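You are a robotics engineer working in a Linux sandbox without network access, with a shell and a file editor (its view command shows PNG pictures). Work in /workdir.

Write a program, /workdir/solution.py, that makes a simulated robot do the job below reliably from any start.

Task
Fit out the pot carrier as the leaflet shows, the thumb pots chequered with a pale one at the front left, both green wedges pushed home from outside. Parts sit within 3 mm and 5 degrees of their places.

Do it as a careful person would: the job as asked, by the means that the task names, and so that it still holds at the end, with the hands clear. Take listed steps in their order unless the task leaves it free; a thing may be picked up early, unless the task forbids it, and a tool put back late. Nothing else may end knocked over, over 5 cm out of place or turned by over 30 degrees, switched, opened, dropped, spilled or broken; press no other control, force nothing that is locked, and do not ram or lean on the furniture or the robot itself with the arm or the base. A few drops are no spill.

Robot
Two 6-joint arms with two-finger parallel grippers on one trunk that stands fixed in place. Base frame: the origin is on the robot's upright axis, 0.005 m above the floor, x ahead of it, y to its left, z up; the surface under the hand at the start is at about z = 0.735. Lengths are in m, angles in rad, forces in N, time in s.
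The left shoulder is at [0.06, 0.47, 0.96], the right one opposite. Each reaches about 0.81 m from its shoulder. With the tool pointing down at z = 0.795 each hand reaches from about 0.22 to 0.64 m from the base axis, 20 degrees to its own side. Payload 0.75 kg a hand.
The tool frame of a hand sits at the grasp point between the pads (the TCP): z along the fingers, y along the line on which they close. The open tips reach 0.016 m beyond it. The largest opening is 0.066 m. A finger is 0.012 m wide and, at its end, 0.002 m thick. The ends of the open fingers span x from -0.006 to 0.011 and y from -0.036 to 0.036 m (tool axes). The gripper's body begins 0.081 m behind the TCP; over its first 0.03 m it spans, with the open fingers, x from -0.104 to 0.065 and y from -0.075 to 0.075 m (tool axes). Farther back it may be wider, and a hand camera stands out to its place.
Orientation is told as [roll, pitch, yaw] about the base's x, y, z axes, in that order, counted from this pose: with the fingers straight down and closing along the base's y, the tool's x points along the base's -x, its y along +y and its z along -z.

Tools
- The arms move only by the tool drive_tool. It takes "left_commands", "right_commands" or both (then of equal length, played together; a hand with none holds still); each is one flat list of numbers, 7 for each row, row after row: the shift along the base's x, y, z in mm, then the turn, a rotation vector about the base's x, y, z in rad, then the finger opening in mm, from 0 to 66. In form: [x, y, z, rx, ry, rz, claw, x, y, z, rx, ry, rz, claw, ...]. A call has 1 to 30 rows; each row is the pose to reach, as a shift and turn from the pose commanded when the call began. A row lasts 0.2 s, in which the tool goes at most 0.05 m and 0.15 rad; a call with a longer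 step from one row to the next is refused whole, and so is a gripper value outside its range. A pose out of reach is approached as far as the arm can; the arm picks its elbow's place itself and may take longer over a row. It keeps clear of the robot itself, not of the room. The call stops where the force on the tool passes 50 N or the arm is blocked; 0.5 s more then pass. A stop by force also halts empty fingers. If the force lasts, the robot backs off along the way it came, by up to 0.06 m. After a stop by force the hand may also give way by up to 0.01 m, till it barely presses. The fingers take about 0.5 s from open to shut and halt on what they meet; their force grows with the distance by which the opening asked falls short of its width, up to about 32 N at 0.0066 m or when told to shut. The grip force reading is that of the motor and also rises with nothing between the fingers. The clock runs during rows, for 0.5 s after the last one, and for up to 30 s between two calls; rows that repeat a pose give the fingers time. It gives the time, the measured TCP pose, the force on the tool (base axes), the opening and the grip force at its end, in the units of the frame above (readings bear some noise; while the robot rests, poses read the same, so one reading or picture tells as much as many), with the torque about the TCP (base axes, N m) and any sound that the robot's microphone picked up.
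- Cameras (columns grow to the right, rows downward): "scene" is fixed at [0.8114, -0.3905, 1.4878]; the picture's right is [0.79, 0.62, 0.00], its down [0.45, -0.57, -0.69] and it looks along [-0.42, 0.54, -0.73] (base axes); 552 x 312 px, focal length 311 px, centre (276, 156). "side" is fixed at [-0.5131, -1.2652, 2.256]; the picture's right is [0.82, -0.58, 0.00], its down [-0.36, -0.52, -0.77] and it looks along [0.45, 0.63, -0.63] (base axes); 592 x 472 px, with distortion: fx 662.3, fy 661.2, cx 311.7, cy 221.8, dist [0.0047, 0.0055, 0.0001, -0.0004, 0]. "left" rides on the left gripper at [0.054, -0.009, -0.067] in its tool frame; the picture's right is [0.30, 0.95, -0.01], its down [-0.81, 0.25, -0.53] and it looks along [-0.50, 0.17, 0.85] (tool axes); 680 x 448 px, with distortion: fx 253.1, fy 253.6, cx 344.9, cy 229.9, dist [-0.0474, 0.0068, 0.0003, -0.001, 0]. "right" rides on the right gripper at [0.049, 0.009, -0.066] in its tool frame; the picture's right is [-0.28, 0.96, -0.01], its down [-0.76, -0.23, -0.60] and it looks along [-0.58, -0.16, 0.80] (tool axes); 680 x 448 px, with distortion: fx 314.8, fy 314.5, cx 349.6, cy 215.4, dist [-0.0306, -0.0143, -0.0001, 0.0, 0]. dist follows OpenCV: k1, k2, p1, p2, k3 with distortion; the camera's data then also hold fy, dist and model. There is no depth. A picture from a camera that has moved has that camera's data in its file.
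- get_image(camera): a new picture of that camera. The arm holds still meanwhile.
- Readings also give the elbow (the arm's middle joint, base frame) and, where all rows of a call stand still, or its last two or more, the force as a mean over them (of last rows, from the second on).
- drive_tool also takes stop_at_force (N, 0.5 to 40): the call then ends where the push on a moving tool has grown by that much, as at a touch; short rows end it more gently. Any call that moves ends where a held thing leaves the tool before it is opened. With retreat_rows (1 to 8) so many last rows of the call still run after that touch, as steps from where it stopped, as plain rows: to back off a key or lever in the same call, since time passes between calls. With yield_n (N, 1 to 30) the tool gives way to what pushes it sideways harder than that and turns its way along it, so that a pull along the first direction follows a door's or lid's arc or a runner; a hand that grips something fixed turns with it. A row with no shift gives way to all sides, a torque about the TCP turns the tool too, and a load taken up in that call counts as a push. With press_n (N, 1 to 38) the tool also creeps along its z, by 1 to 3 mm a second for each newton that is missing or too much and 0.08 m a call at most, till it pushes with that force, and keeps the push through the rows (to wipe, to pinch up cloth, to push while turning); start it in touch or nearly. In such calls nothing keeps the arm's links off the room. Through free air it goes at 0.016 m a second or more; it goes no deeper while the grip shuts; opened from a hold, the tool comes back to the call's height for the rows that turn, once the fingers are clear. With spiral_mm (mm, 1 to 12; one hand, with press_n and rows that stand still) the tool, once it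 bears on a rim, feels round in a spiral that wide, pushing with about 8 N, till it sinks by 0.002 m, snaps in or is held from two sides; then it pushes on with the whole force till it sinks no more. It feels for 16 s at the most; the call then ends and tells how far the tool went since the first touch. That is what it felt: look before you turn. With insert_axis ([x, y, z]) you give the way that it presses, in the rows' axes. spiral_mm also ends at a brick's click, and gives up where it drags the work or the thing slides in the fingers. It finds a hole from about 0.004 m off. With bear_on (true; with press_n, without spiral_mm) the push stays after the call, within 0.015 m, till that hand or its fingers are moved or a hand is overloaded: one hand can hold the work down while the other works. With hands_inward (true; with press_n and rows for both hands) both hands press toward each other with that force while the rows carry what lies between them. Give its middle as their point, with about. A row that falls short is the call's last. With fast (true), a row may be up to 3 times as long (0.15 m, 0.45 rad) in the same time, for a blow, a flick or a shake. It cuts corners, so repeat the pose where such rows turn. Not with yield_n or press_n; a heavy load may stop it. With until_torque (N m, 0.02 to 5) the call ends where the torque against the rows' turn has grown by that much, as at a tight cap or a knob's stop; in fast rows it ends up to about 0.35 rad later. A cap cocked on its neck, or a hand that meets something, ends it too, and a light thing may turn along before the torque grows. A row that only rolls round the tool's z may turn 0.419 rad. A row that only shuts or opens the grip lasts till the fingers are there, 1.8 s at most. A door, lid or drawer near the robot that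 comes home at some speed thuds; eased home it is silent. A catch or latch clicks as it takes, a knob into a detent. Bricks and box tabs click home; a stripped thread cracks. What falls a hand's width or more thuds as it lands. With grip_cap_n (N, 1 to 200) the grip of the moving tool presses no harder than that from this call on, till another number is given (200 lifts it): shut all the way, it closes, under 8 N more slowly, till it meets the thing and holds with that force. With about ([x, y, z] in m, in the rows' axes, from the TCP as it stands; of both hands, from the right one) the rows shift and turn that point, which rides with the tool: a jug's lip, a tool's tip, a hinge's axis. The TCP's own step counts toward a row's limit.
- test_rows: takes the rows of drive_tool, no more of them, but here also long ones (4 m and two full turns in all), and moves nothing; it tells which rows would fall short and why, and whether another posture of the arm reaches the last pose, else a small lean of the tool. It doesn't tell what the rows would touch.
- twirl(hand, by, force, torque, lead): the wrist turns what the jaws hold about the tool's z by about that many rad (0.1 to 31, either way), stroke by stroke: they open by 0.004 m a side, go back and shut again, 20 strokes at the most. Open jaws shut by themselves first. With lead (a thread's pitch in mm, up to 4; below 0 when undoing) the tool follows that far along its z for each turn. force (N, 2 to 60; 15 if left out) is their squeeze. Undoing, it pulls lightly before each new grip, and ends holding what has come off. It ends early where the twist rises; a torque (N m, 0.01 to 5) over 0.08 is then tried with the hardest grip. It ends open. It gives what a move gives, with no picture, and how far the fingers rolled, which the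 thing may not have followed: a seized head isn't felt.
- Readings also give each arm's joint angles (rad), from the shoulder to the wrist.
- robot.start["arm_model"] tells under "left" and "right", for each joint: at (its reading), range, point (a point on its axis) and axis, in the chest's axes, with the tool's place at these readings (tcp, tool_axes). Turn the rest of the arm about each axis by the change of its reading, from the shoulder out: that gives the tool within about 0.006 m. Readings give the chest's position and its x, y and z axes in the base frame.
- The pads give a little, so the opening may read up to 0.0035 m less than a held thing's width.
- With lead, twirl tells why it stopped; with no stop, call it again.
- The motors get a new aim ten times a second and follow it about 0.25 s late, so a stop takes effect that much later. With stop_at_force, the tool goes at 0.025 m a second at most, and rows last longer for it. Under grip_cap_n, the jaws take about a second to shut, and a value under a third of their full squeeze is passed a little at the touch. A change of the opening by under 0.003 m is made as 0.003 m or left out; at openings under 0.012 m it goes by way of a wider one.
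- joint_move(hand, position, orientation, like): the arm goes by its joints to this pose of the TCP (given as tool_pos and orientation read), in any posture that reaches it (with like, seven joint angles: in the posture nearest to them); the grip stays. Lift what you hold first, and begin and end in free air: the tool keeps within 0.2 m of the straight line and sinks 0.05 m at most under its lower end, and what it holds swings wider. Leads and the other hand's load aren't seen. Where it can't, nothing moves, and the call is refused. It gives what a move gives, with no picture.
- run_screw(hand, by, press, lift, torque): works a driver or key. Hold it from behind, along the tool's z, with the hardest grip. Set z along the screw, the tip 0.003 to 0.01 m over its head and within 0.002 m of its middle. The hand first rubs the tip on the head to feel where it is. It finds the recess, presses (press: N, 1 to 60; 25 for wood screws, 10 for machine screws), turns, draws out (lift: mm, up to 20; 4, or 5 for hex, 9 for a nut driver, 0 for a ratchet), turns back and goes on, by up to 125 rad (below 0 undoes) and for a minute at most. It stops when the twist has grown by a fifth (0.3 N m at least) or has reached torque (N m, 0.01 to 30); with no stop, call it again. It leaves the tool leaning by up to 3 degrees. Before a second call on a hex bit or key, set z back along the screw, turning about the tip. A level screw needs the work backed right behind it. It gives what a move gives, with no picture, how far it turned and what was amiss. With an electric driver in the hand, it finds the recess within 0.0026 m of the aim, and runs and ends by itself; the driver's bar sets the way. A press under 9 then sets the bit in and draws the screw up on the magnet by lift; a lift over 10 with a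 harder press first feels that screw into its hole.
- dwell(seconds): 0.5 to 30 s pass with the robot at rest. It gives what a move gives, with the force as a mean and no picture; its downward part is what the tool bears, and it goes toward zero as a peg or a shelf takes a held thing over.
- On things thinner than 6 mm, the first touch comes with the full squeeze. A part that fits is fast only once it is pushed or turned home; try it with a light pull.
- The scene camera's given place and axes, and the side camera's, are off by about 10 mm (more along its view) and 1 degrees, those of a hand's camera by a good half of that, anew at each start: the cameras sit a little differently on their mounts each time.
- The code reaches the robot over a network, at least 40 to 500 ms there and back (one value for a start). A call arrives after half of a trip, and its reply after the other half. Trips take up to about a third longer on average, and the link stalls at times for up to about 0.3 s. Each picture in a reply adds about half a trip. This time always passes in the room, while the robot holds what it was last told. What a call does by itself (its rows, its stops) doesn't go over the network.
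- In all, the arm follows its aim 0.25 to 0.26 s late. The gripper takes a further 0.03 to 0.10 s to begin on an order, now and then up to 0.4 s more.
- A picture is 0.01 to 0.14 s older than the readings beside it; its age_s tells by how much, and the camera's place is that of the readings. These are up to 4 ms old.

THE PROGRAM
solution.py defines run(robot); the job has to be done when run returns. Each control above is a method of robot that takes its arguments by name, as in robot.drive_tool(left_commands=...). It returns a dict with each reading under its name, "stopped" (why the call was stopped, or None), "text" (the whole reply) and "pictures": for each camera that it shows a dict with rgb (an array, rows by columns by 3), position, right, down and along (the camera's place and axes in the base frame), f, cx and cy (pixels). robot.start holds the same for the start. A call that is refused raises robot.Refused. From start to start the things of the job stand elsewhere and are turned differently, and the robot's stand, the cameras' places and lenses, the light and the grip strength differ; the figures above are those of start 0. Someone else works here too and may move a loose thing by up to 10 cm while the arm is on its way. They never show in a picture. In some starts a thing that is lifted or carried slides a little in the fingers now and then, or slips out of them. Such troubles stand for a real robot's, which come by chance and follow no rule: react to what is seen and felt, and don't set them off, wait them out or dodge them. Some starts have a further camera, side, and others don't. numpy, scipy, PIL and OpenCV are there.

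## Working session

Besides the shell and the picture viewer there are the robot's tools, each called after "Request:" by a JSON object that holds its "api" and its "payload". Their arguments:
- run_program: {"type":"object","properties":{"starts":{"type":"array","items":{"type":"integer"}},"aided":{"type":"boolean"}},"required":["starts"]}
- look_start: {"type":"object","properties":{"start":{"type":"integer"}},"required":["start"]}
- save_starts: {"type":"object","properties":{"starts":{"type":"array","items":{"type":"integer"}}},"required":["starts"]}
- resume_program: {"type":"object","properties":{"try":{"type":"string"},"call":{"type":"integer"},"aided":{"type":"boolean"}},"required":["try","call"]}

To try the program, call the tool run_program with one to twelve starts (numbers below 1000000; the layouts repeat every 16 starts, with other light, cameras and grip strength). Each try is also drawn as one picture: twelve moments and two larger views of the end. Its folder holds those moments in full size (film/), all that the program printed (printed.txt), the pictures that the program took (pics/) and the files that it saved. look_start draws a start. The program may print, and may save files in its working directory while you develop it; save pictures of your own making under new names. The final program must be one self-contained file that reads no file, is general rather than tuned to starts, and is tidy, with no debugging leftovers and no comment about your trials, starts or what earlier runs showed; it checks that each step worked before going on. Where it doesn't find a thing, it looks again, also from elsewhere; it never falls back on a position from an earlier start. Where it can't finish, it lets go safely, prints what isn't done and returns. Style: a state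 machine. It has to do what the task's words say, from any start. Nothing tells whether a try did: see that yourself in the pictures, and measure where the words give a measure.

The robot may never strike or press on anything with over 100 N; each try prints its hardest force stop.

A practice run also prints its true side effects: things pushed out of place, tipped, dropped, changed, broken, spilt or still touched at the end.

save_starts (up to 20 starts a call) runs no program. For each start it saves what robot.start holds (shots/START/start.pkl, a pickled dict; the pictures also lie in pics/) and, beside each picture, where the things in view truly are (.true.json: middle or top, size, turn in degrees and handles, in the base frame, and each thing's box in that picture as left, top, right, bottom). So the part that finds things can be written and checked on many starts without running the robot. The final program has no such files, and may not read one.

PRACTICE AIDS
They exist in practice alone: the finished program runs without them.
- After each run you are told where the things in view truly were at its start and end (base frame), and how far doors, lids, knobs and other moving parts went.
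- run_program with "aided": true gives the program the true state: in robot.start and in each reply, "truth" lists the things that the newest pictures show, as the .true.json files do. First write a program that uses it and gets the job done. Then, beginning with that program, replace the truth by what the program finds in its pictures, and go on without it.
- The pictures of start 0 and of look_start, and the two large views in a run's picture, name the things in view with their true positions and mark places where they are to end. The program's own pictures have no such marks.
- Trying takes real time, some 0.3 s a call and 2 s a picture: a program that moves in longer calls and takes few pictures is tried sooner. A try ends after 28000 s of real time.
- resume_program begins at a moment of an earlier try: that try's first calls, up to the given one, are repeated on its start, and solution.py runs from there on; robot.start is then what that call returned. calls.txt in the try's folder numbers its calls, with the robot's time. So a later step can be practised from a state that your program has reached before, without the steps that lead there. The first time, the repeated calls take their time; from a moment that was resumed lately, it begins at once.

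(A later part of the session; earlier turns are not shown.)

```bash
cd /workdir && ls -la . src dev runs && wc -l src/*.py
```

```text
.:
total 96
drwxr-xr-x  9 agent agent  4096 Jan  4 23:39 .
drwxr-xr-x 22 root  root   4096 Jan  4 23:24 ..
drwxr-xr-x  2 agent agent  4096 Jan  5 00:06 dev
-rw-r--r--  1 agent agent    48 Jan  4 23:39 env.sh
drwxr-xr-x  2 agent agent  4096 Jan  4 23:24 pics
drwxr-xr-x 20 agent agent  4096 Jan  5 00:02 runs
drwxr-xr-x 22 agent agent  4096 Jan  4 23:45 shots
-rw-r--r--  1 agent agent 51868 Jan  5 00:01 solution.py
drwxr-xr-x  2 agent agent  4096 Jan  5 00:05 src
drwxr-xr-x  3 agent agent  4096 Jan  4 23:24 start0
drwxr-xr-x  2 agent agent  4096 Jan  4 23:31 v

dev:
total 13652
drwxr-xr-x 2 agent agent     4096 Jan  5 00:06 .
drwxr-xr-x 9 agent agent     4096 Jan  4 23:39 ..
-rw-r--r-- 1 agent agent     8798 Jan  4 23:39 T3.pkl
-rw-r--r-- 1 agent agent      256 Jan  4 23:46 Xl.npy
-rw-r--r-- 1 agent agent      680 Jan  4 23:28 alltruth.py
-rw-r--r-- 1 agent agent    25513 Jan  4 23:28 alltruth.txt
-rw-r--r-- 1 agent agent     3553 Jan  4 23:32 base0.py
-rw-r--r-- 1 agent agent      322 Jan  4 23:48 build.py
-rw-r--r-- 1 agent agent     1359 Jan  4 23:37 car1.py
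-rw-r--r-- 1 agent agent     1079 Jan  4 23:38 car2.py
-rw-r--r-- 1 agent agent      954 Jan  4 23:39 car3.py
-rw-r--r-- 1 agent agent     1132 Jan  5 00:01 dry.py
-rw-r--r-- 1 agent agent     1143 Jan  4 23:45 fing1.py
-rw-r--r-- 1 agent agent     1158 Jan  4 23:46 fing2.py
-rw-r--r-- 1 agent agent     2249 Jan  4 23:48 fing3.py
-rw-r--r-- 1 agent agent      829 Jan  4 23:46 grip1.py
-rw-r--r-- 1 agent agent     1637 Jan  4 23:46 grip2.py
-rw-r--r-- 1 agent agent 13720998 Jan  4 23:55 gripviews.pkl
-rw-r--r-- 1 agent agent     1836 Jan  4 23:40 kin1.py
-rw-r--r-- 1 agent agent      607 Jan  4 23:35 ld.py
-rw-r--r-- 1 agent agent    61118 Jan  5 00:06 lib.py
-rw-r--r-- 1 agent agent     5526 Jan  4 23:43 mfit.py
-rw-r--r-- 1 agent agent      530 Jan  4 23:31 mont.py
-rw-r--r-- 1 agent agent     2231 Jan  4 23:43 parts1.py
-rw-r--r-- 1 agent agent      843 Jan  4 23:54 plot.py
-rw-r--r-- 1 agent agent     2300 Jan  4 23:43 pot1.py
-rw-r--r-- 1 agent agent     1052 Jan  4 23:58 rec.py
-rw-r--r-- 1 agent agent      801 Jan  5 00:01 rp.py
-rw-r--r-- 1 agent agent     1419 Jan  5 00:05 t_car.py
-rw-r--r-- 1 agent agent     1346 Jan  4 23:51 t_ekf.py
-rw-r--r-- 1 agent agent      947 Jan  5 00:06 t_find.py
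-rw-r--r-- 1 agent agent     1117 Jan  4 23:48 t_fing.py
-rw-r--r-- 1 agent agent      813 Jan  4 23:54 t_force.py
-rw-r--r-- 1 agent agent      654 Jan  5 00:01 t_fric.py
-rw-r--r-- 1 agent agent      970 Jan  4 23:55 t_grip.py
-rw-r--r-- 1 agent agent      910 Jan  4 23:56 t_grip2.py
-rw-r--r-- 1 agent agent     1098 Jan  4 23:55 t_grip3.py
-rw-r--r-- 1 agent agent     1723 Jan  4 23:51 tr.py
-rw-r--r-- 1 agent agent      575 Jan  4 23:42 v4.py
-rw-r--r-- 1 agent agent     1895 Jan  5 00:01 x_survey.py
-rw-r--r-- 1 agent agent      224 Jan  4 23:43 xr.npy

runs:
total 80
drwxr-xr-x 20 agent agent 4096 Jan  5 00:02 .
drwxr-xr-x  9 agent agent 4096 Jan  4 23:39 ..
drwxr-xr-x  4 agent agent 4096 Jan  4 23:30 002_start0
drwxr-xr-x  4 agent agent 4096 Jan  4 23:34 003_start0
drwxr-xr-x  4 agent agent 4096 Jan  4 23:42 004_start0
drwxr-xr-x  4 agent agent 4096 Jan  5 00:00 006_start1
drwxr-xr-x  4 agent agent 4096 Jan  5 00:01 006_start2
drwxr-xr-x  4 agent agent 4096 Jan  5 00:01 006_start3
drwxr-xr-x  4 agent agent 4096 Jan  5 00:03 007_start10
drwxr-xr-x  4 agent agent 4096 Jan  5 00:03 007_start11
drwxr-xr-x  4 agent agent 4096 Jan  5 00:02 007_start12
drwxr-xr-x  4 agent agent 4096 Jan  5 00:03 007_start13
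drwxr-xr-x  4 agent agent 4096 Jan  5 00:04 007_start14
drwxr-xr-x  4 agent agent 4096 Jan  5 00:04 007_start15
drwxr-xr-x  4 agent agent 4096 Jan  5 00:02 007_start4
drwxr-xr-x  4 agent agent 4096 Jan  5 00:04 007_start5
drwxr-xr-x  4 agent agent 4096 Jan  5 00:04 007_start6
drwxr-xr-x  4 agent agent 4096 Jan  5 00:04 007_start7
drwxr-xr-x  4 agent agent 4096 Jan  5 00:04 007_start8
drwxr-xr-x  4 agent agent 4096 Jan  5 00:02 007_start9

src:
total 84
drwxr-xr-x 2 agent agent  4096 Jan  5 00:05 .
drwxr-xr-x 9 agent agent  4096 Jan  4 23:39 ..
-rw-r--r-- 1 agent agent  8464 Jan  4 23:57 a_geom.py
-rw-r--r-- 1 agent agent  7700 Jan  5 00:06 b_parts.py
-rw-r--r-- 1 agent agent 13136 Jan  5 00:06 c_vision.py
-rw-r--r-- 1 agent agent 12554 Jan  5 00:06 d_world.py
-rw-r--r-- 1 agent agent  9820 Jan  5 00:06 e_search.py
-rw-r--r-- 1 agent agent  4053 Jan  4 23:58 e_space.py
-rw-r--r-- 1 agent agent  5391 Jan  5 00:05 f_arms.py
  242 src/a_geom.py
  187 src/b_parts.py
  254 src/c_vision.py
  297 src/d_world.py
  180 src/e_search.py
   87 src/e_space.py
  115 src/f_arms.py
 1362 total
```

```bash
cd /workdir && cat src/a_geom.py src/b_parts.py
```

```text
"""Fits out the pot carrier: dividers, sign, thumb pots, handle and wedges.

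Every part has a solid model. The hand cameras fit the edges of these models to
their pictures, which tells where the parts are and where the hands truly are.
A state machine takes the leaflet's steps in order and checks each by sight.
Lengths are in m, except in the drawings of the parts, which are in mm.
"""
import itertools

import cv2
import numpy as np
from scipy import ndimage
from scipy.optimize import least_squares
from scipy.spatial import ConvexHull
from scipy.spatial.transform import Rotation

MM = 0.001
DEG = np.pi / 180
HANDS = ("left", "right")
UP = np.array([0.0, 0.0, 1.0])


# ---------------------------------------------------------------- geometry

def rot_x(a):
    c, s = np.cos(a), np.sin(a)
    return np.array([[1.0, 0, 0], [0, c, -s], [0, s, c]])


def rot_y(a):
    c, s = np.cos(a), np.sin(a)
    return np.array([[c, 0, s], [0, 1.0, 0], [-s, 0, c]])


def rot_z(a):
    c, s = np.cos(a), np.sin(a)
    return np.array([[c, -s, 0], [s, c, 0], [0, 0, 1.0]])


def rot_exp(v):
    return cv2.Rodrigues(np.asarray(v, float))[0]


def rot_log(rot):
    v = np.array([rot[2, 1] - rot[1, 2], rot[0, 2] - rot[2, 0], rot[1, 0] - rot[0, 1]]) / 2
    s, c = np.linalg.norm(v), (np.trace(rot) - 1) / 2
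    if c < -0.99:
        return Rotation.from_matrix(rot).as_rotvec()
    return v if s < 1e-9 else v * np.arctan2(s, c) / s


def pose(place=(0, 0, 0), rot=None):
    out = np.eye(4)
    out[:3, 3] = place
    if rot is not None:
        out[:3, :3] = rot
    return out


def flat_pose(x, y, z, yaw):
    return pose((x, y, z), rot_z(yaw))


def inv(a):
    return pose(-a[:3, :3].T @ a[:3, 3], a[:3, :3].T)


def apply(a, points):
    return np.asarray(points) @ a[:3, :3].T + a[:3, 3]


def shifted(a, by):
    return pose(a[:3, 3] + by, a[:3, :3])


def nudged(a, step):
    """The pose after a shift and a turn, both in its own axes."""
    return a @ pose(step[:3], rot_exp(step[3:]))


def offset(a, b):
    """The shift and turn, in a's axes, that lead from a to b."""
    d = inv(a) @ b
    return np.r_[d[:3, 3], rot_log(d[:3, :3])]


def between(a, b, share):
    return nudged(a, offset(a, b) * share)


def yaw_of(a):
    return np.arctan2(a[1, 0], a[0, 0])


def tilt_of(a):
    return np.arccos(np.clip(a[2, 2], -1, 1))


def wrap(angle, period=2 * np.pi):
    return (angle + period / 2) % period - period / 2


def unit(v):
    v = np.asarray(v, float)
    return v / (np.linalg.norm(v, axis=-1, keepdims=True) + 1e-12)


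def skew(v):
    return np.array([[0, -v[2], v[1]], [v[2], 0, -v[0]], [-v[1], v[0], 0.0]])


def adjoint(a):
    """Carries a small step made in a's own axes over to the outer axes."""
    out = np.zeros((6, 6))
    out[:3, :3] = out[3:, 3:] = a[:3, :3]
    out[:3, 3:] = skew(a[:3, 3]) @ a[:3, :3]
    return out


class Solid:
    """A union of convex pieces, with points along the edges that it shows."""

    def __init__(self, pieces, spacing=1.0):
        self.pieces = [np.asarray(p, float) * MM for p in pieces]
        self.corners = np.concatenate(self.pieces)
        self.low, self.high = self.corners.min(0), self.corners.max(0)
        self.middle = (self.low + self.high) / 2
        self.radius = np.linalg.norm(self.corners - self.middle, axis=1).max()
        faces = [self._faces(p) for p in self.pieces]
        most = max(len(f) for f in faces)
        self.planes = np.array([np.r_[f, np.repeat(f[:1], most - len(f), 0)] for f in faces])
        self._trace_edges(faces, spacing * MM)
        self.outline = np.r_[np.unique(self.corners, axis=0),
                             self.points[(self.rank < spacing / 4) & ~self.hollow]]

    @staticmethod
    def _faces(corners):
        kept = []
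        for plane in ConvexHull(corners).equations:
            if not any(plane[:3] @ other[:3] > 0.99999 for other in kept):
                kept.append(plane)
        return np.array(kept)

    def _trace_edges(self, faces, spacing):
        ends, shares, ranks, first = [], [], [], 0
        for corners, planes in zip(self.pieces, faces):
            on = np.abs(corners @ planes[:, :3].T + planes[:, 3]) < 2e-5
            for i, j in itertools.combinations(range(len(corners)), 2):
                length = np.linalg.norm(corners[i] - corners[j])
                if (on[i] & on[j]).sum() >= 2 and length > 1e-4:
                    n = max(1, int(round(length / spacing)))
                    ends += [(first + i, first + j)] * n
                    shares += list((np.arange(n) + 0.5) / n)
                    ranks += list(((np.arange(n) - n // 2) * 0.618034 + 0.3 / n) % 1)
            first += len(corners)
        ends, shares = np.array(ends), np.array(shares)[:, None]
        a, b = self.corners[ends[:, 0]], self.corners[ends[:, 1]]
        points, along = a + (b - a) * shares, unit(b - a)
        u = unit(np.cross(along, [0.53, 0.37, 0.76]))
        v = np.cross(along, u)
        ring = np.array([np.cos(t) * u + np.sin(t) * v for t in np.arange(24) * np.pi / 12])
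        filled = np.array([self.depth(points + r * 0.15 * MM) > -1e-8 for r in ring])
        count = filled.sum(0)
        keep = (count != 12) & (count < 22)
        self.points, self.along = points[keep], along[keep]
        self.outward = unit((ring * ~filled[..., None]).sum(0))[keep]
        self.rank, self.hollow = np.array(ranks)[keep], count[keep] > 12

    def depth(self, points):
        """How deep each point lies in the solid; below zero outside."""
        flat = self.planes.reshape(-1, 4)
        d = (flat[:, :3] @ points.T + flat[:, 3:]).reshape(*self.planes.shape[:2], -1)
        return -d.max(1).min(0)

    def hit(self, eye, points, grown=0.0):
        """The share of the way from the eye to each point at which it enters the solid."""
        out = np.full(len(points), np.inf)
        rays, to_middle = points - eye, self.middle - eye
        reach = self.radius + 3 * grown
        near = to_middle @ to_middle - (unit(rays) @ to_middle) ** 2 < reach ** 2
        if near.any():
            flat = self.planes.reshape(-1, 4).astype(np.float32)
            shape = (*self.planes.shape[:2], -1)
            start = (flat[:, :3] @ eye + flat[:, 3] - grown).astype(np.float32).reshape(shape)
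            slope = (flat[:, :3] @ rays[near].T.astype(np.float32)).reshape(shape)
            slope[slope == 0] = 1e-12
            t = -start / slope
            enter = np.where(slope < 0, t, 0).max(1)
            leave = np.where(slope > 0, t, np.inf).min(1)
            out[near] = np.where((enter < leave) & (leave > 0), enter, np.inf).min(0)
        return out


class Shape:
    """A solid at a pose and a scale."""

    def __init__(self, solid, place, scale=1.0):
        self.solid, self.place, self.scale, self.back = solid, place, scale, inv(place)
        self.middle, self.radius = apply(place, solid.middle * scale), solid.radius * scale

    def own(self, points):
        return apply(self.back, points) / self.scale

    def outline(self):
        return apply(self.place, self.solid.outline * self.scale)

    def corners(self):
        return apply(self.place, self.solid.corners * self.scale)

    def hides(self, eye, points, grown=0.0):
        return self.solid.hit(self.own(eye), self.own(points), grown) < 1


def clearance(shapes, others, most):
    """The least distance between two groups of shapes, if that is under the given most."""
    for a, b in itertools.product(shapes, others):
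        apart = a.middle - b.middle
        if apart @ apart > (a.radius + b.radius + most) ** 2:
            continue
        for one, other in ((a, b), (b, a)):
            low, high = other.solid.low - max(most, 0), other.solid.high + max(most, 0)
            middle = other.own(one.middle)
            if (np.maximum(low - middle, middle - high) > one.radius / other.scale).any():
                break
            points = other.own(one.outline())
            points = points[((points > low) & (points < high)).all(1)]
            if len(points):
                most = min(most, -other.solid.depth(points).max() * other.scale)
    return most


def box(x0, x1, y0, y1, z0, z1):
    return list(itertools.product((x0, x1), (y0, y1), (z0, z1)))


def layer(x0, x1, y0, y1, z):
    return list(itertools.product((x0, x1), (y0, y1), (z,)))


def mirrored(pieces, axis):
    sign = np.where(np.arange(3) == axis, -1, 1)
    return list(pieces) + [np.asarray(p) * sign for p in pieces]


# ---------------------------------------------------------------- drawings of the parts (mm)

PITCH = 62.0
FLOOR = 7.8
RIM = 39.3
POST_IN, POST_OUT = 129.5, 139.3
SHOULDER_TOP, TENON_TOP = 124.8, 156.5
HANDLE_THICK = 11.8
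DIVIDER_HIGH = 29.5
POT_RIM = 62.6
WEDGE_NECK = -5.8
STAND_HIGH = 14.0


def carrier_solid():
    """x runs along the carrier, and the sign's holder is on the front, at -y."""
    quarter = [
        box(0, POST_IN, 62.1, 67.4, FLOOR, RIM),
        box(124.1, POST_IN, 0, 62.1, FLOOR, RIM),
        box(4.75, PITCH - 4.75, 58.2, 62.1, FLOOR, RIM),
        box(PITCH + 4.75, 124.1, 58.2, 62.1, FLOOR, RIM),
        box(120.2, 124.1, 4.75, 58.2, FLOOR, RIM),
        box(POST_IN, POST_OUT, 4.7, 10, 136.4, 147.3),
    ]
    end = [
        box(POST_IN, POST_OUT, -15.8, 15.8, 0, SHOULDER_TOP),
        box(POST_IN, POST_OUT, -10, 10, SHOULDER_TOP, 136.4),
        box(POST_IN, POST_OUT, -10, 10, 147.3, 154.4) + layer(131.4, 137.4, -8, 8, TENON_TOP),
        box(30.9, 39, -73.1, -67.4, 0, RIM),
        box(25.1, 39, -76.9, -73.1, 0, RIM),
    ]
    bottom = box(-POST_IN, POST_IN, -67.4, 67.4, 0, FLOOR)
    return Solid([bottom] + mirrored(mirrored(quarter, 1) + end, 0))


def long_divider_solid():
    teeth = [box(4.75, PITCH - 4.75, -3.9, 3.9, 14.3, DIVIDER_HIGH),
             box(PITCH + 4.75, 123.2, -3.9, 3.9, 14.3, DIVIDER_HIGH)]
    return Solid([box(-123.2, 123.2, -3.9, 3.9, 0, 14.3)] + mirrored(teeth, 0), 0.7)


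def short_divider_solid():
    feet = mirrored([box(4.75, 61.2, -3.9, 3.9, 0, 15.3)], 0)
    return Solid([box(-61.2, 61.2, -3.9, 3.9, 15.3, DIVIDER_HIGH)] + feet, 0.7)


def pot_solid():
    """A tapered square tube with horns and feet; its keyholes look along x."""
    def half(z):
        return 15.3 + 0.086 * z, 16.3 + 0.086 * z

    def end_wall(z, corner=None):
        a, b = half(z)
        return layer(a - 3.5, a, -b if corner is None else b - corner, b, z)

    def side_wall(z, corner=None):
        a, b = half(z)
        return layer(3.5 - a if corner is None else a - corner, a - 3.5, b - 3.5, b, z)

    corner = [end_wall(POT_RIM, 6.7) + end_wall(68.6, 3.0), end_wall(0, 3.0) + end_wall(5, 7.4),
              side_wall(POT_RIM, 10.3) + side_wall(68.6, 5.5),
              side_wall(0, 4.5) + side_wall(5, 7.3)]
    return Solid(mirrored([end_wall(5) + end_wall(POT_RIM)], 0)
                 + mirrored([side_wall(5) + side_wall(POT_RIM)], 1)
                 + mirrored(mirrored(corner, 0), 1))


def handle_solid():
    end = [box(140.4, 167.6, -16.9, 16.9, 0, HANDLE_THICK)]
    end += mirrored([box(128.4, 140.4, 10.75, 16.9, 0, HANDLE_THICK)], 1)
    return Solid([box(-128.4, 128.4, -16.9, 16.9, 0, HANDLE_THICK)] + mirrored(end, 0))


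def wedge_solid():
    """The point is at +x."""
    point = list(itertools.product((21.3,), (-2.1, 2.1), (1.8, 7.0)))
    return Solid([box(-21.3, WEDGE_NECK, -9.8, 9.8, 0, 8.8),
                  box(WEDGE_NECK, 15.3, -3.95, 3.95, 0, 8.8) + point], 0.6)


SOLIDS = {
    "carrier": carrier_solid(),
    "long divider": long_divider_solid(),
    "short divider": short_divider_solid(),
    "sign": Solid([box(-30, 30, -1.95, 1.95, 0, 55.8)], 0.7),
    "pot": pot_solid(),
    "handle": handle_solid(),
    "wedge": wedge_solid(),
}


# ---------------------------------------------------------------- drawings of the hand (mm)

TIP, TIP_MIDDLE = 16.1, 4.0
FINGER_END = layer(-0.9, 9.4, 0, 0.5, TIP) + layer(-15.4, 22.9, 4.0, 10, -26)
FINGER = (layer(-1.2, 9.4, 0, 2.5, TIP) + layer(-16, 23, 4, 19, -26) + layer(-25, 31, 6, 26, -48)
          + layer(-25, 31, 6, 26, -80))
FINGERS = {side: Solid([np.array(FINGER) * (1, side, 1)], 4) for side in (1, -1)}
PALM = Solid([box(-35, 30, -75, 75, -102, -79), box(-40, 30, -32, 32, -225, -102),
              box(-106, -40, -24, 24, -150, -95), box(30, 68, -30, 30, -90, -58)], 12)
LINK = Solid([box(-40, 40, -50, 50, -40, 330)], 20)


def finger_ends(gap):
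    return Solid(mirrored([np.array(FINGER_END) + (0, gap / MM / 2, 0)], 1))


def finger_shapes(tool, gap):
    return [Shape(solid, shifted(tool, tool[:3, 1] * side * gap / 2))
            for side, solid in FINGERS.items()]


# ---------------------------------------------------------------- arm kinematics

DOWN = np.diag([-1.0, 1.0, -1.0])
UPPER_ARM, UPPER_BEND = np.hypot(0.3, 0.06), np.arctan2(0.06, 0.3)
FOREARM, WRIST_TO_TOOL, FULL_STRETCH = 0.3, 0.1997, 0.601


def read_pose(reply, hand):
    turn = Rotation.from_euler("xyz", reply[hand + "_orientation"]).as_matrix()
    return pose(reply[hand + "_tool_pos"], turn @ DOWN)


class Chain:
    """Waist, shoulder, elbow and a roll-pitch-roll wrist."""

    def __init__(self, start, hand):
        model = start["arm_model"][hand]
        self.shoulder = np.add(start["chest position"], model["point"][1])
        self.low, self.high = np.array(model["range"])[[0, 1, 3, 4, 5, 6]].T

    def links(self, q):
        """Each joint's axis and a point on it, and the tool's pose."""
        waist = rot_z(q[0])
        fore = waist @ rot_y(q[1] + q[2])
        rolled = fore @ rot_z(q[3])
        tool = rolled @ rot_y(q[4]) @ rot_z(q[5])
        elbow = self.shoulder + waist @ rot_y(q[1] + UPPER_BEND)[:, 2] * UPPER_ARM
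        wrist = elbow + fore[:, 2] * FOREARM
        axes = np.array([UP, waist[:, 1], waist[:, 1], fore[:, 2], rolled[:, 1], tool[:, 2]])
        points = np.array([self.shoulder, self.shoulder, elbow, wrist, wrist, wrist])
        return axes, points, pose(wrist + tool[:, 2] * WRIST_TO_TOOL, tool)

    def tool(self, q):
        return self.links(q)[2]

    def joints(self, tool):
        """The angles for a pose; for one out of reach, those of the stretched arm."""
        wrist = tool[:3, 3] - tool[:3, 2] * WRIST_TO_TOOL - self.shoulder
        cos_elbow = (wrist @ wrist - UPPER_ARM ** 2 - FOREARM ** 2) / (2 * UPPER_ARM * FOREARM)
        elbow = np.arccos(np.clip(cos_elbow, -1, 1))
        waist = np.arctan2(wrist[1], wrist[0])
        upper = (np.arctan2(np.hypot(*wrist[:2]), wrist[2])
                 - np.arctan2(FOREARM * np.sin(elbow), UPPER_ARM + FOREARM * np.cos(elbow)))
        m = (rot_z(waist) @ rot_y(upper + elbow)).T @ tool[:3, :3]
        return np.array([waist, upper - UPPER_BEND, elbow + UPPER_BEND,
                         np.arctan2(m[1, 2], m[0, 2]), np.arccos(np.clip(m[2, 2], -1, 1)),
                         np.arctan2(m[2, 1], -m[2, 0])])

    def stretch(self, tool):
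        """How far the wrist is from the shoulder."""
        return np.linalg.norm(tool[..., :3, 3] - tool[..., :3, 2] * WRIST_TO_TOOL - self.shoulder,
                              axis=-1)

    def drawn_in(self, tool, most=FULL_STRETCH):
        wrist = tool[:3, 3] - tool[:3, 2] * WRIST_TO_TOOL - self.shoulder
        return shifted(tool, -unit(wrist) * max(0, np.linalg.norm(wrist) - most))

    def strain(self, tool):
        """Zero for an easy pose, more for an awkward one, infinite for one out of reach."""
        stretch = self.stretch(tool)
        if not 0.19 < stretch < FULL_STRETCH - 0.004:
            return np.inf
        q = self.joints(tool)
        if ((q < self.low + 0.08) | (q > self.high - 0.08)).any() or q[4] < 0.25 or abs(q[3]) > 2:
            return np.inf
        return ((max(0, stretch - 0.55) / 0.04) ** 2 + (max(0, 0.7 - q[4]) / 0.35) ** 2
                + (max(0, abs(q[5]) - 1.7) / 1.2) ** 2 + (max(0, q[4] - 1.8) / 0.3) ** 2)

    def shapes(self, tool, gap):
        """The fingers, the palm and the forearm."""
        axes, points, _ = self.links(self.joints(tool))
        forearm = np.array([np.cross(axes[2], axes[3]), axes[2], axes[3]]).T
        return finger_shapes(tool, gap) + [Shape(PALM, tool), Shape(LINK, pose(points[2], forearm))]
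```

```bash
cd /workdir && cat src/c_vision.py
```

```text
# ---------------------------------------------------------------- pictures

BINS = 8


def oriented_edges(colour, cap=0.07):
    """For each of BINS directions, how strongly the colour changes that way and no other."""
    logs = np.log(colour + 25)
    gx, gy = cv2.Sobel(logs, -1, 1, 0, scale=1 / 8), cv2.Sobel(logs, -1, 0, 1, scale=1 / 8)
    ones = np.ones((1, 3), np.float32)
    xx, xy, yy = (cv2.transform(p, ones) for p in (gx * gx, gx * gy, gy * gy))
    maps = []
    for angle in np.arange(BINS) * np.pi / BINS:
        c, s = float(np.cos(angle)), float(np.sin(angle))
        across = np.maximum(xx * (c * c) + xy * (2 * c * s) + yy * (s * s), 0)
        lead = np.sqrt(across) - 1.5 * np.sqrt(np.maximum(xx + yy - across, 0))
        maps.append(np.clip((lead - 0.015) / cap, 0, 1))
    return maps


def bin_of(normals):
    return np.round(np.arctan2(normals[..., 1], normals[..., 0]) / np.pi * BINS).astype(int) % BINS


class Lens:
    def __init__(self, data):
        self.size = np.array(np.shape(data["rgb"])[1::-1])
        self.focal = np.array([data["f"], data.get("fy", data["f"])])
        self.centre = np.array([data["cx"], data["cy"]]) - 0.5
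        self.dist = np.array(data.get("dist", np.zeros(5)), float)

    def project(self, points):
        """Pixels of points that are given in the camera's axes."""
        z = np.maximum(points[..., 2], 1e-3)
        x, y = points[..., 0] / z, points[..., 1] / z
        rr = np.minimum(x * x + y * y, 3.5)
        k1, k2, p1, p2, k3 = (float(k) for k in self.dist)
        gain = 1 + rr * (k1 + rr * (k2 + rr * k3))
        bent = 2 * np.clip(p1 * y + p2 * x, -0.02, 0.02)
        return (np.stack([x * (gain + bent) + p2 * rr, y * (gain + bent) + p1 * rr], -1)
                * self.focal + self.centre)

    def rays(self, pixels):
        """Directions in the camera's axes."""
        flat = ((np.reshape(pixels, (-1, 1, 2)) - self.centre) / self.focal).astype(float)
        flat = cv2.undistortPoints(flat, np.eye(3), self.dist)[:, 0]
        return np.c_[flat, np.ones(len(flat))]

    def inside(self, pixels, margin=4):
        return ((pixels > margin) & (pixels < self.size - 1 - margin)).all(-1)


class Picture(Lens):
    """One picture of a hand camera, and what in it has the table's colour."""

    def __init__(self, data, table_hue=None):
        super().__init__(data)
        rgb = np.asarray(data["rgb"], np.float32)
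        self.hand = self.read = self.gap = self.camera = self.other_arm = None
        self.colour = cv2.GaussianBlur(rgb, (0, 0), 0.6)
        self.soft = cv2.GaussianBlur(rgb, (0, 0), 1.1)
        self.grain = 1.5 * np.median(np.abs(self.colour - self.soft)[::3, ::3]) + 0.1
        logs = np.log(self.soft + 8)
        self.red, self.yellow = logs[..., 0] - logs[..., 1], logs[..., 1] - logs[..., 2]
        self.table_hue = table_hue or self._table_hue()
        red, yellow, grey = self.table_hue
        cool = np.clip((0.72 - (self.red - red) / max(grey - red, 0.1)) / 0.25, 0, 1)
        green = np.clip((self.yellow - yellow - 0.17) / 0.1, 0, 1)
        lit = np.clip((self.soft[..., 1] - 15) / 15, 0, 1)
        self.table = cool * (1 - green) * lit
        level = self.soft.max(2)
        usual = np.average(level[::4, ::4], weights=self.table[::4, ::4] + 0.001)
        warmth = self.red - grey + 0.5 * (self.yellow - yellow)
        self.stuff = {"green": cool * green * lit, "wood": np.clip((warmth - 0.06) / 0.08, 0, 1),
                      "black": np.clip((1.2 - level / usual) / 0.2, 0, 1) * (1 - self.table)}
        self._edge_maps = {}

    def _table_hue(self):
        """The table's hue, as the least red in view, and the redness of plain grey."""
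        level = self.soft[..., 1]
        lit = level > 40
        cool = lit & (self.red < np.percentile(self.red[lit], 10) + 0.09)
        red, yellow = float(np.median(self.red[cool])), float(np.median(self.yellow[cool]))
        plain = (level > 70) & (self.red > red + 0.1)
        plain &= self.yellow <= np.percentile(self.yellow[plain], 25) + 0.05
        return red, yellow, float(np.median(self.red[plain]))

    def pixels(self, world_points):
        return self.project(apply(inv(self.camera), world_points))

    @staticmethod
    def sample(image, pixels):
        grid = np.asarray(pixels, np.float32)
        flat = grid.ndim == 2
        out = cv2.remap(image, grid[None] if flat else grid, None, cv2.INTER_LINEAR,
                        borderMode=cv2.BORDER_REPLICATE)
        return out[0] if flat else out

    def edge_maps(self, blur):
        if 0 not in self._edge_maps:
            self._edge_maps[0] = oriented_edges(self.soft)
        if blur not in self._edge_maps:
            kernel = np.ones((2 * int(blur * 0.6) + 1,) * 2, np.uint8)
            self._edge_maps[blur] = np.array([cv2.GaussianBlur(cv2.dilate(m, kernel), (0, 0), blur)
                                              for m in self._edge_maps[0]])
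        return self._edge_maps[blur]

    def steps_across(self, pixels, normals, reach):
        """Colour steps along each normal: their distances and how sure each is.

        The normals point out of the part, so a step with table behind it is not the part's.
        """
        at = np.arange(-reach - 2, reach + 1.01, 0.5)
        lines = pixels[:, None] + normals[:, None] * at[:, None]
        side = normals[:, None, ::-1] * (1, -1)
        colour = sum(self.sample(self.colour, lines + k * side) for k in (-1.3, 0, 1.3)) / 3
        slope = np.linalg.norm(colour[:, 2:] - colour[:, :-2], axis=2)
        before, peak, after = slope[:, 2:-2], slope[:, 3:-1], slope[:, 4:]
        level = colour[:, 4:-2].mean(2) + 25
        sure = np.clip((peak - 2.2 * self.grain - 0.025 * level) / (0.13 * level), 0, 1)
        sure *= (peak >= before) & (peak > after)
        sure *= 1 - 0.9 * self.sample(self.table, lines[:, :-6])
        places = at[4:-2] + 0.25 * np.clip((before - after) / (before - 2 * peak + after - 1e-6),
                                           -1, 1)
        best = np.argsort(-sure, axis=1)[:, :4]
        return np.take_along_axis(places, best, 1), np.take_along_axis(sure, best, 1)


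# ---------------------------------------------------------------- fitting a solid to a picture

class EdgeFit:
    """Fits one solid to one picture.

    A step has seven numbers: a shift and a turn in the solid's own axes, and a change of scale.
    """

    PIXEL_VARIANCE = 0.7 ** 2

    def __init__(self, picture, solid, seen_as, scale, screens=(), usable=None):
        self.picture, self.solid, self.seen_as, self.scale = picture, solid, seen_as, scale
        self.screens = screens
        self.usable = np.ones(len(solid.points), bool) if usable is None else usable
        self.step = np.zeros(7)
        self.share = self.snug = self.merit = 0.0
        self.chosen = self._visible(self.step)
        self.count = len(self.chosen)
        self.information, self.pull = np.zeros((7, 7)), np.zeros(7)

    def _placed(self, step, chosen):
        place, scale = nudged(self.seen_as, step[:6]), self.scale + step[6]
        points = apply(place, self.solid.points[chosen] * scale)
        pixels = self.picture.project(points)
        along = self.solid.along[chosen] @ place[:3, :3].T
        return place, scale, points, pixels, self.picture.project(points + along * MM) - pixels

    def _visible(self, step, most=420):
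        solid, chosen = self.solid, np.flatnonzero(self.usable)
        place, scale, points, pixels, along = self._placed(step, chosen)
        density = solid.rank[chosen] / (np.linalg.norm(along, axis=1) + 1e-9)
        shown = self.picture.inside(pixels) & (points[:, 2] > 0.02) & (density < 0.45)
        if shown.sum() > 3 * most:
            shown &= density < np.sort(density[shown])[3 * most]
        chosen, points, density = chosen[shown], points[shown], density[shown]
        lifted = solid.points[chosen] + solid.outward[chosen] * 0.1 * MM
        free = solid.hit(inv(place)[:3, 3] / scale, lifted) > 1
        for shape, grown in self.screens:
            nearer = points[free] - unit(points[free]) * (1.5 * MM + 2 * grown)
            free[free] = ~shape.hides(np.zeros(3), nearer, grown)
        return chosen[free][np.argsort(density[free])[:most]]

    def _linearised(self, step, chosen):
        """Pixels, outward normals, and how far a step moves each pixel along its normal."""
        place, scale, points, pixels, along = self._placed(step, chosen)
        normals = unit(along[:, ::-1] * (-1, 1))
        moved = self.picture.project(points[:, None] + place[:3, :3].T * 1e-5) - pixels[:, None]
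        slope = (moved * normals[:, None]).sum(2) / 1e-5
        sign = np.where((slope * self.solid.outward[chosen]).sum(1) < 0, -1, 1)[:, None]
        slope, own = slope * sign, self.solid.points[chosen]
        rows = np.c_[slope, np.cross(own * scale, slope), (slope * own).sum(1)]
        return pixels, normals * sign, rows

    def _rough_scores(self, steps, chosen, bins, blur):
        own = (self.solid.points[chosen] * (self.scale + steps[:, 6, None, None]))
        turns = self.seen_as[:3, :3] @ Rotation.from_rotvec(steps[:, 3:6]).as_matrix()
        points = own @ turns.transpose(0, 2, 1) + apply(self.seen_as, steps[:, :3])[:, None]
        pixels = self.picture.project(points.astype(np.float32))
        at = np.clip(pixels + 0.5, 0, self.picture.size - 1).astype(int)
        return self.picture.edge_maps(blur)[bins, at[..., 1], at[..., 0]].mean(1)

    def _search(self, spread, rows, normals):
        """A few distinct steps within the spread at which edges line up roughly."""
        random = np.random.default_rng(0)
        chosen, bins = self.chosen[:110], bin_of(normals[:110])
        root = np.linalg.cholesky(spread)
        sizes, axes = np.linalg.svd(rows @ root / np.sqrt(len(rows)), full_matrices=False)[1:]
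        root = root @ axes.T
        blurs = [b for b in (5, 2.5, 1.2) if b < sizes[0] * 0.7] or [1.2]
        number = int(np.clip(25 * np.prod(np.maximum(1, 1.5 * sizes / blurs[0])), 150, 4000))
        tries = random.normal(size=(number, 7)) * np.where(sizes > 0.4 * blurs[0], 1.3, 0.2)
        for blur in np.repeat(blurs, 2):
            scores = (self._rough_scores(tries @ root.T, chosen, bins, blur)
                      - 0.002 * (tries ** 2).sum(1))
            tries, kept = tries[np.argsort(-scores)[:200]], []
            while len(tries) and len(kept) < 8:
                kept.append(tries[0])
                tries = tries[np.linalg.norm((tries - tries[0]) * sizes, axis=1) > 1.3 * blur]
            jolts = random.normal(size=(40, 1, 7)) * np.minimum(0.45 * blur / (sizes + 1e-9), 0.5)
            jolts[0] = 0
            tries = (np.array(kept) + jolts).reshape(-1, 7)
        return np.array(kept[:3]) @ root.T

    def _refined(self, step, stiffness, first_reach):
        chosen = self._visible(step) if step.any() else self.chosen
        if len(chosen) < 12:
            return None
        for reach, widths in ((first_reach, (first_reach / 2, first_reach / 3, 1.0)),
                              (2.5, (0.9, 0.7, 0.7))):
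            pixels, normals, rows = self._linearised(step, chosen)
            places, sure = self.picture.steps_across(pixels, normals, reach)
            change, each = np.zeros(7), np.arange(len(rows))
            for width in widths:
                misses = places - (rows @ change)[:, None]
                weights = sure / (1 + (misses / width) ** 2) ** 2
                best = weights.argmax(1)
                weighted = rows.T * weights[each, best] / self.PIXEL_VARIANCE
                information = weighted @ rows
                pull = weighted @ places[each, best]
                change = np.linalg.solve(information + stiffness, pull - stiffness @ step)
            pull = pull + information @ step
            step = step + change
        misses = places - (rows @ change)[:, None]
        met = (np.minimum(1, 4 * sure) * np.clip(2 - np.abs(misses) / 0.7, 0, 1)).max(1)
        ways = np.abs(self.solid.along[chosen]).argmax(1)
        share = np.average(met, weights=(np.bincount(ways)[ways] + 8.0) ** -0.6)
        snug = (np.minimum(1, 4 * sure) * np.exp(-2 * misses ** 2)).max(1).mean()
        merit = share - step @ stiffness @ step / (60 + 2 * len(chosen))
        return merit, share, snug, step, information, pull, len(chosen)

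    def solve(self, spread):
        """Finds the best step, given the covariance of the steps that are to be expected."""
        if self.count < 12:
            return self
        spread = spread + np.eye(7) * 1e-11
        _, normals, rows = self._linearised(np.zeros(7), self.chosen)
        doubt = np.percentile(np.sqrt(((rows @ spread) * rows).sum(1)), 90)
        starts = [np.zeros(7)] + (list(self._search(spread, rows, normals)) if doubt > 1.6 else [])
        stiffness = np.linalg.inv(spread)
        found = [f for f in (self._refined(s, stiffness, 4.0) for s in starts) if f]
        if found:
            (self.merit, self.share, self.snug, self.step, self.information, self.pull,
             self.count) = max(found, key=lambda f: f[0])
        return self
```

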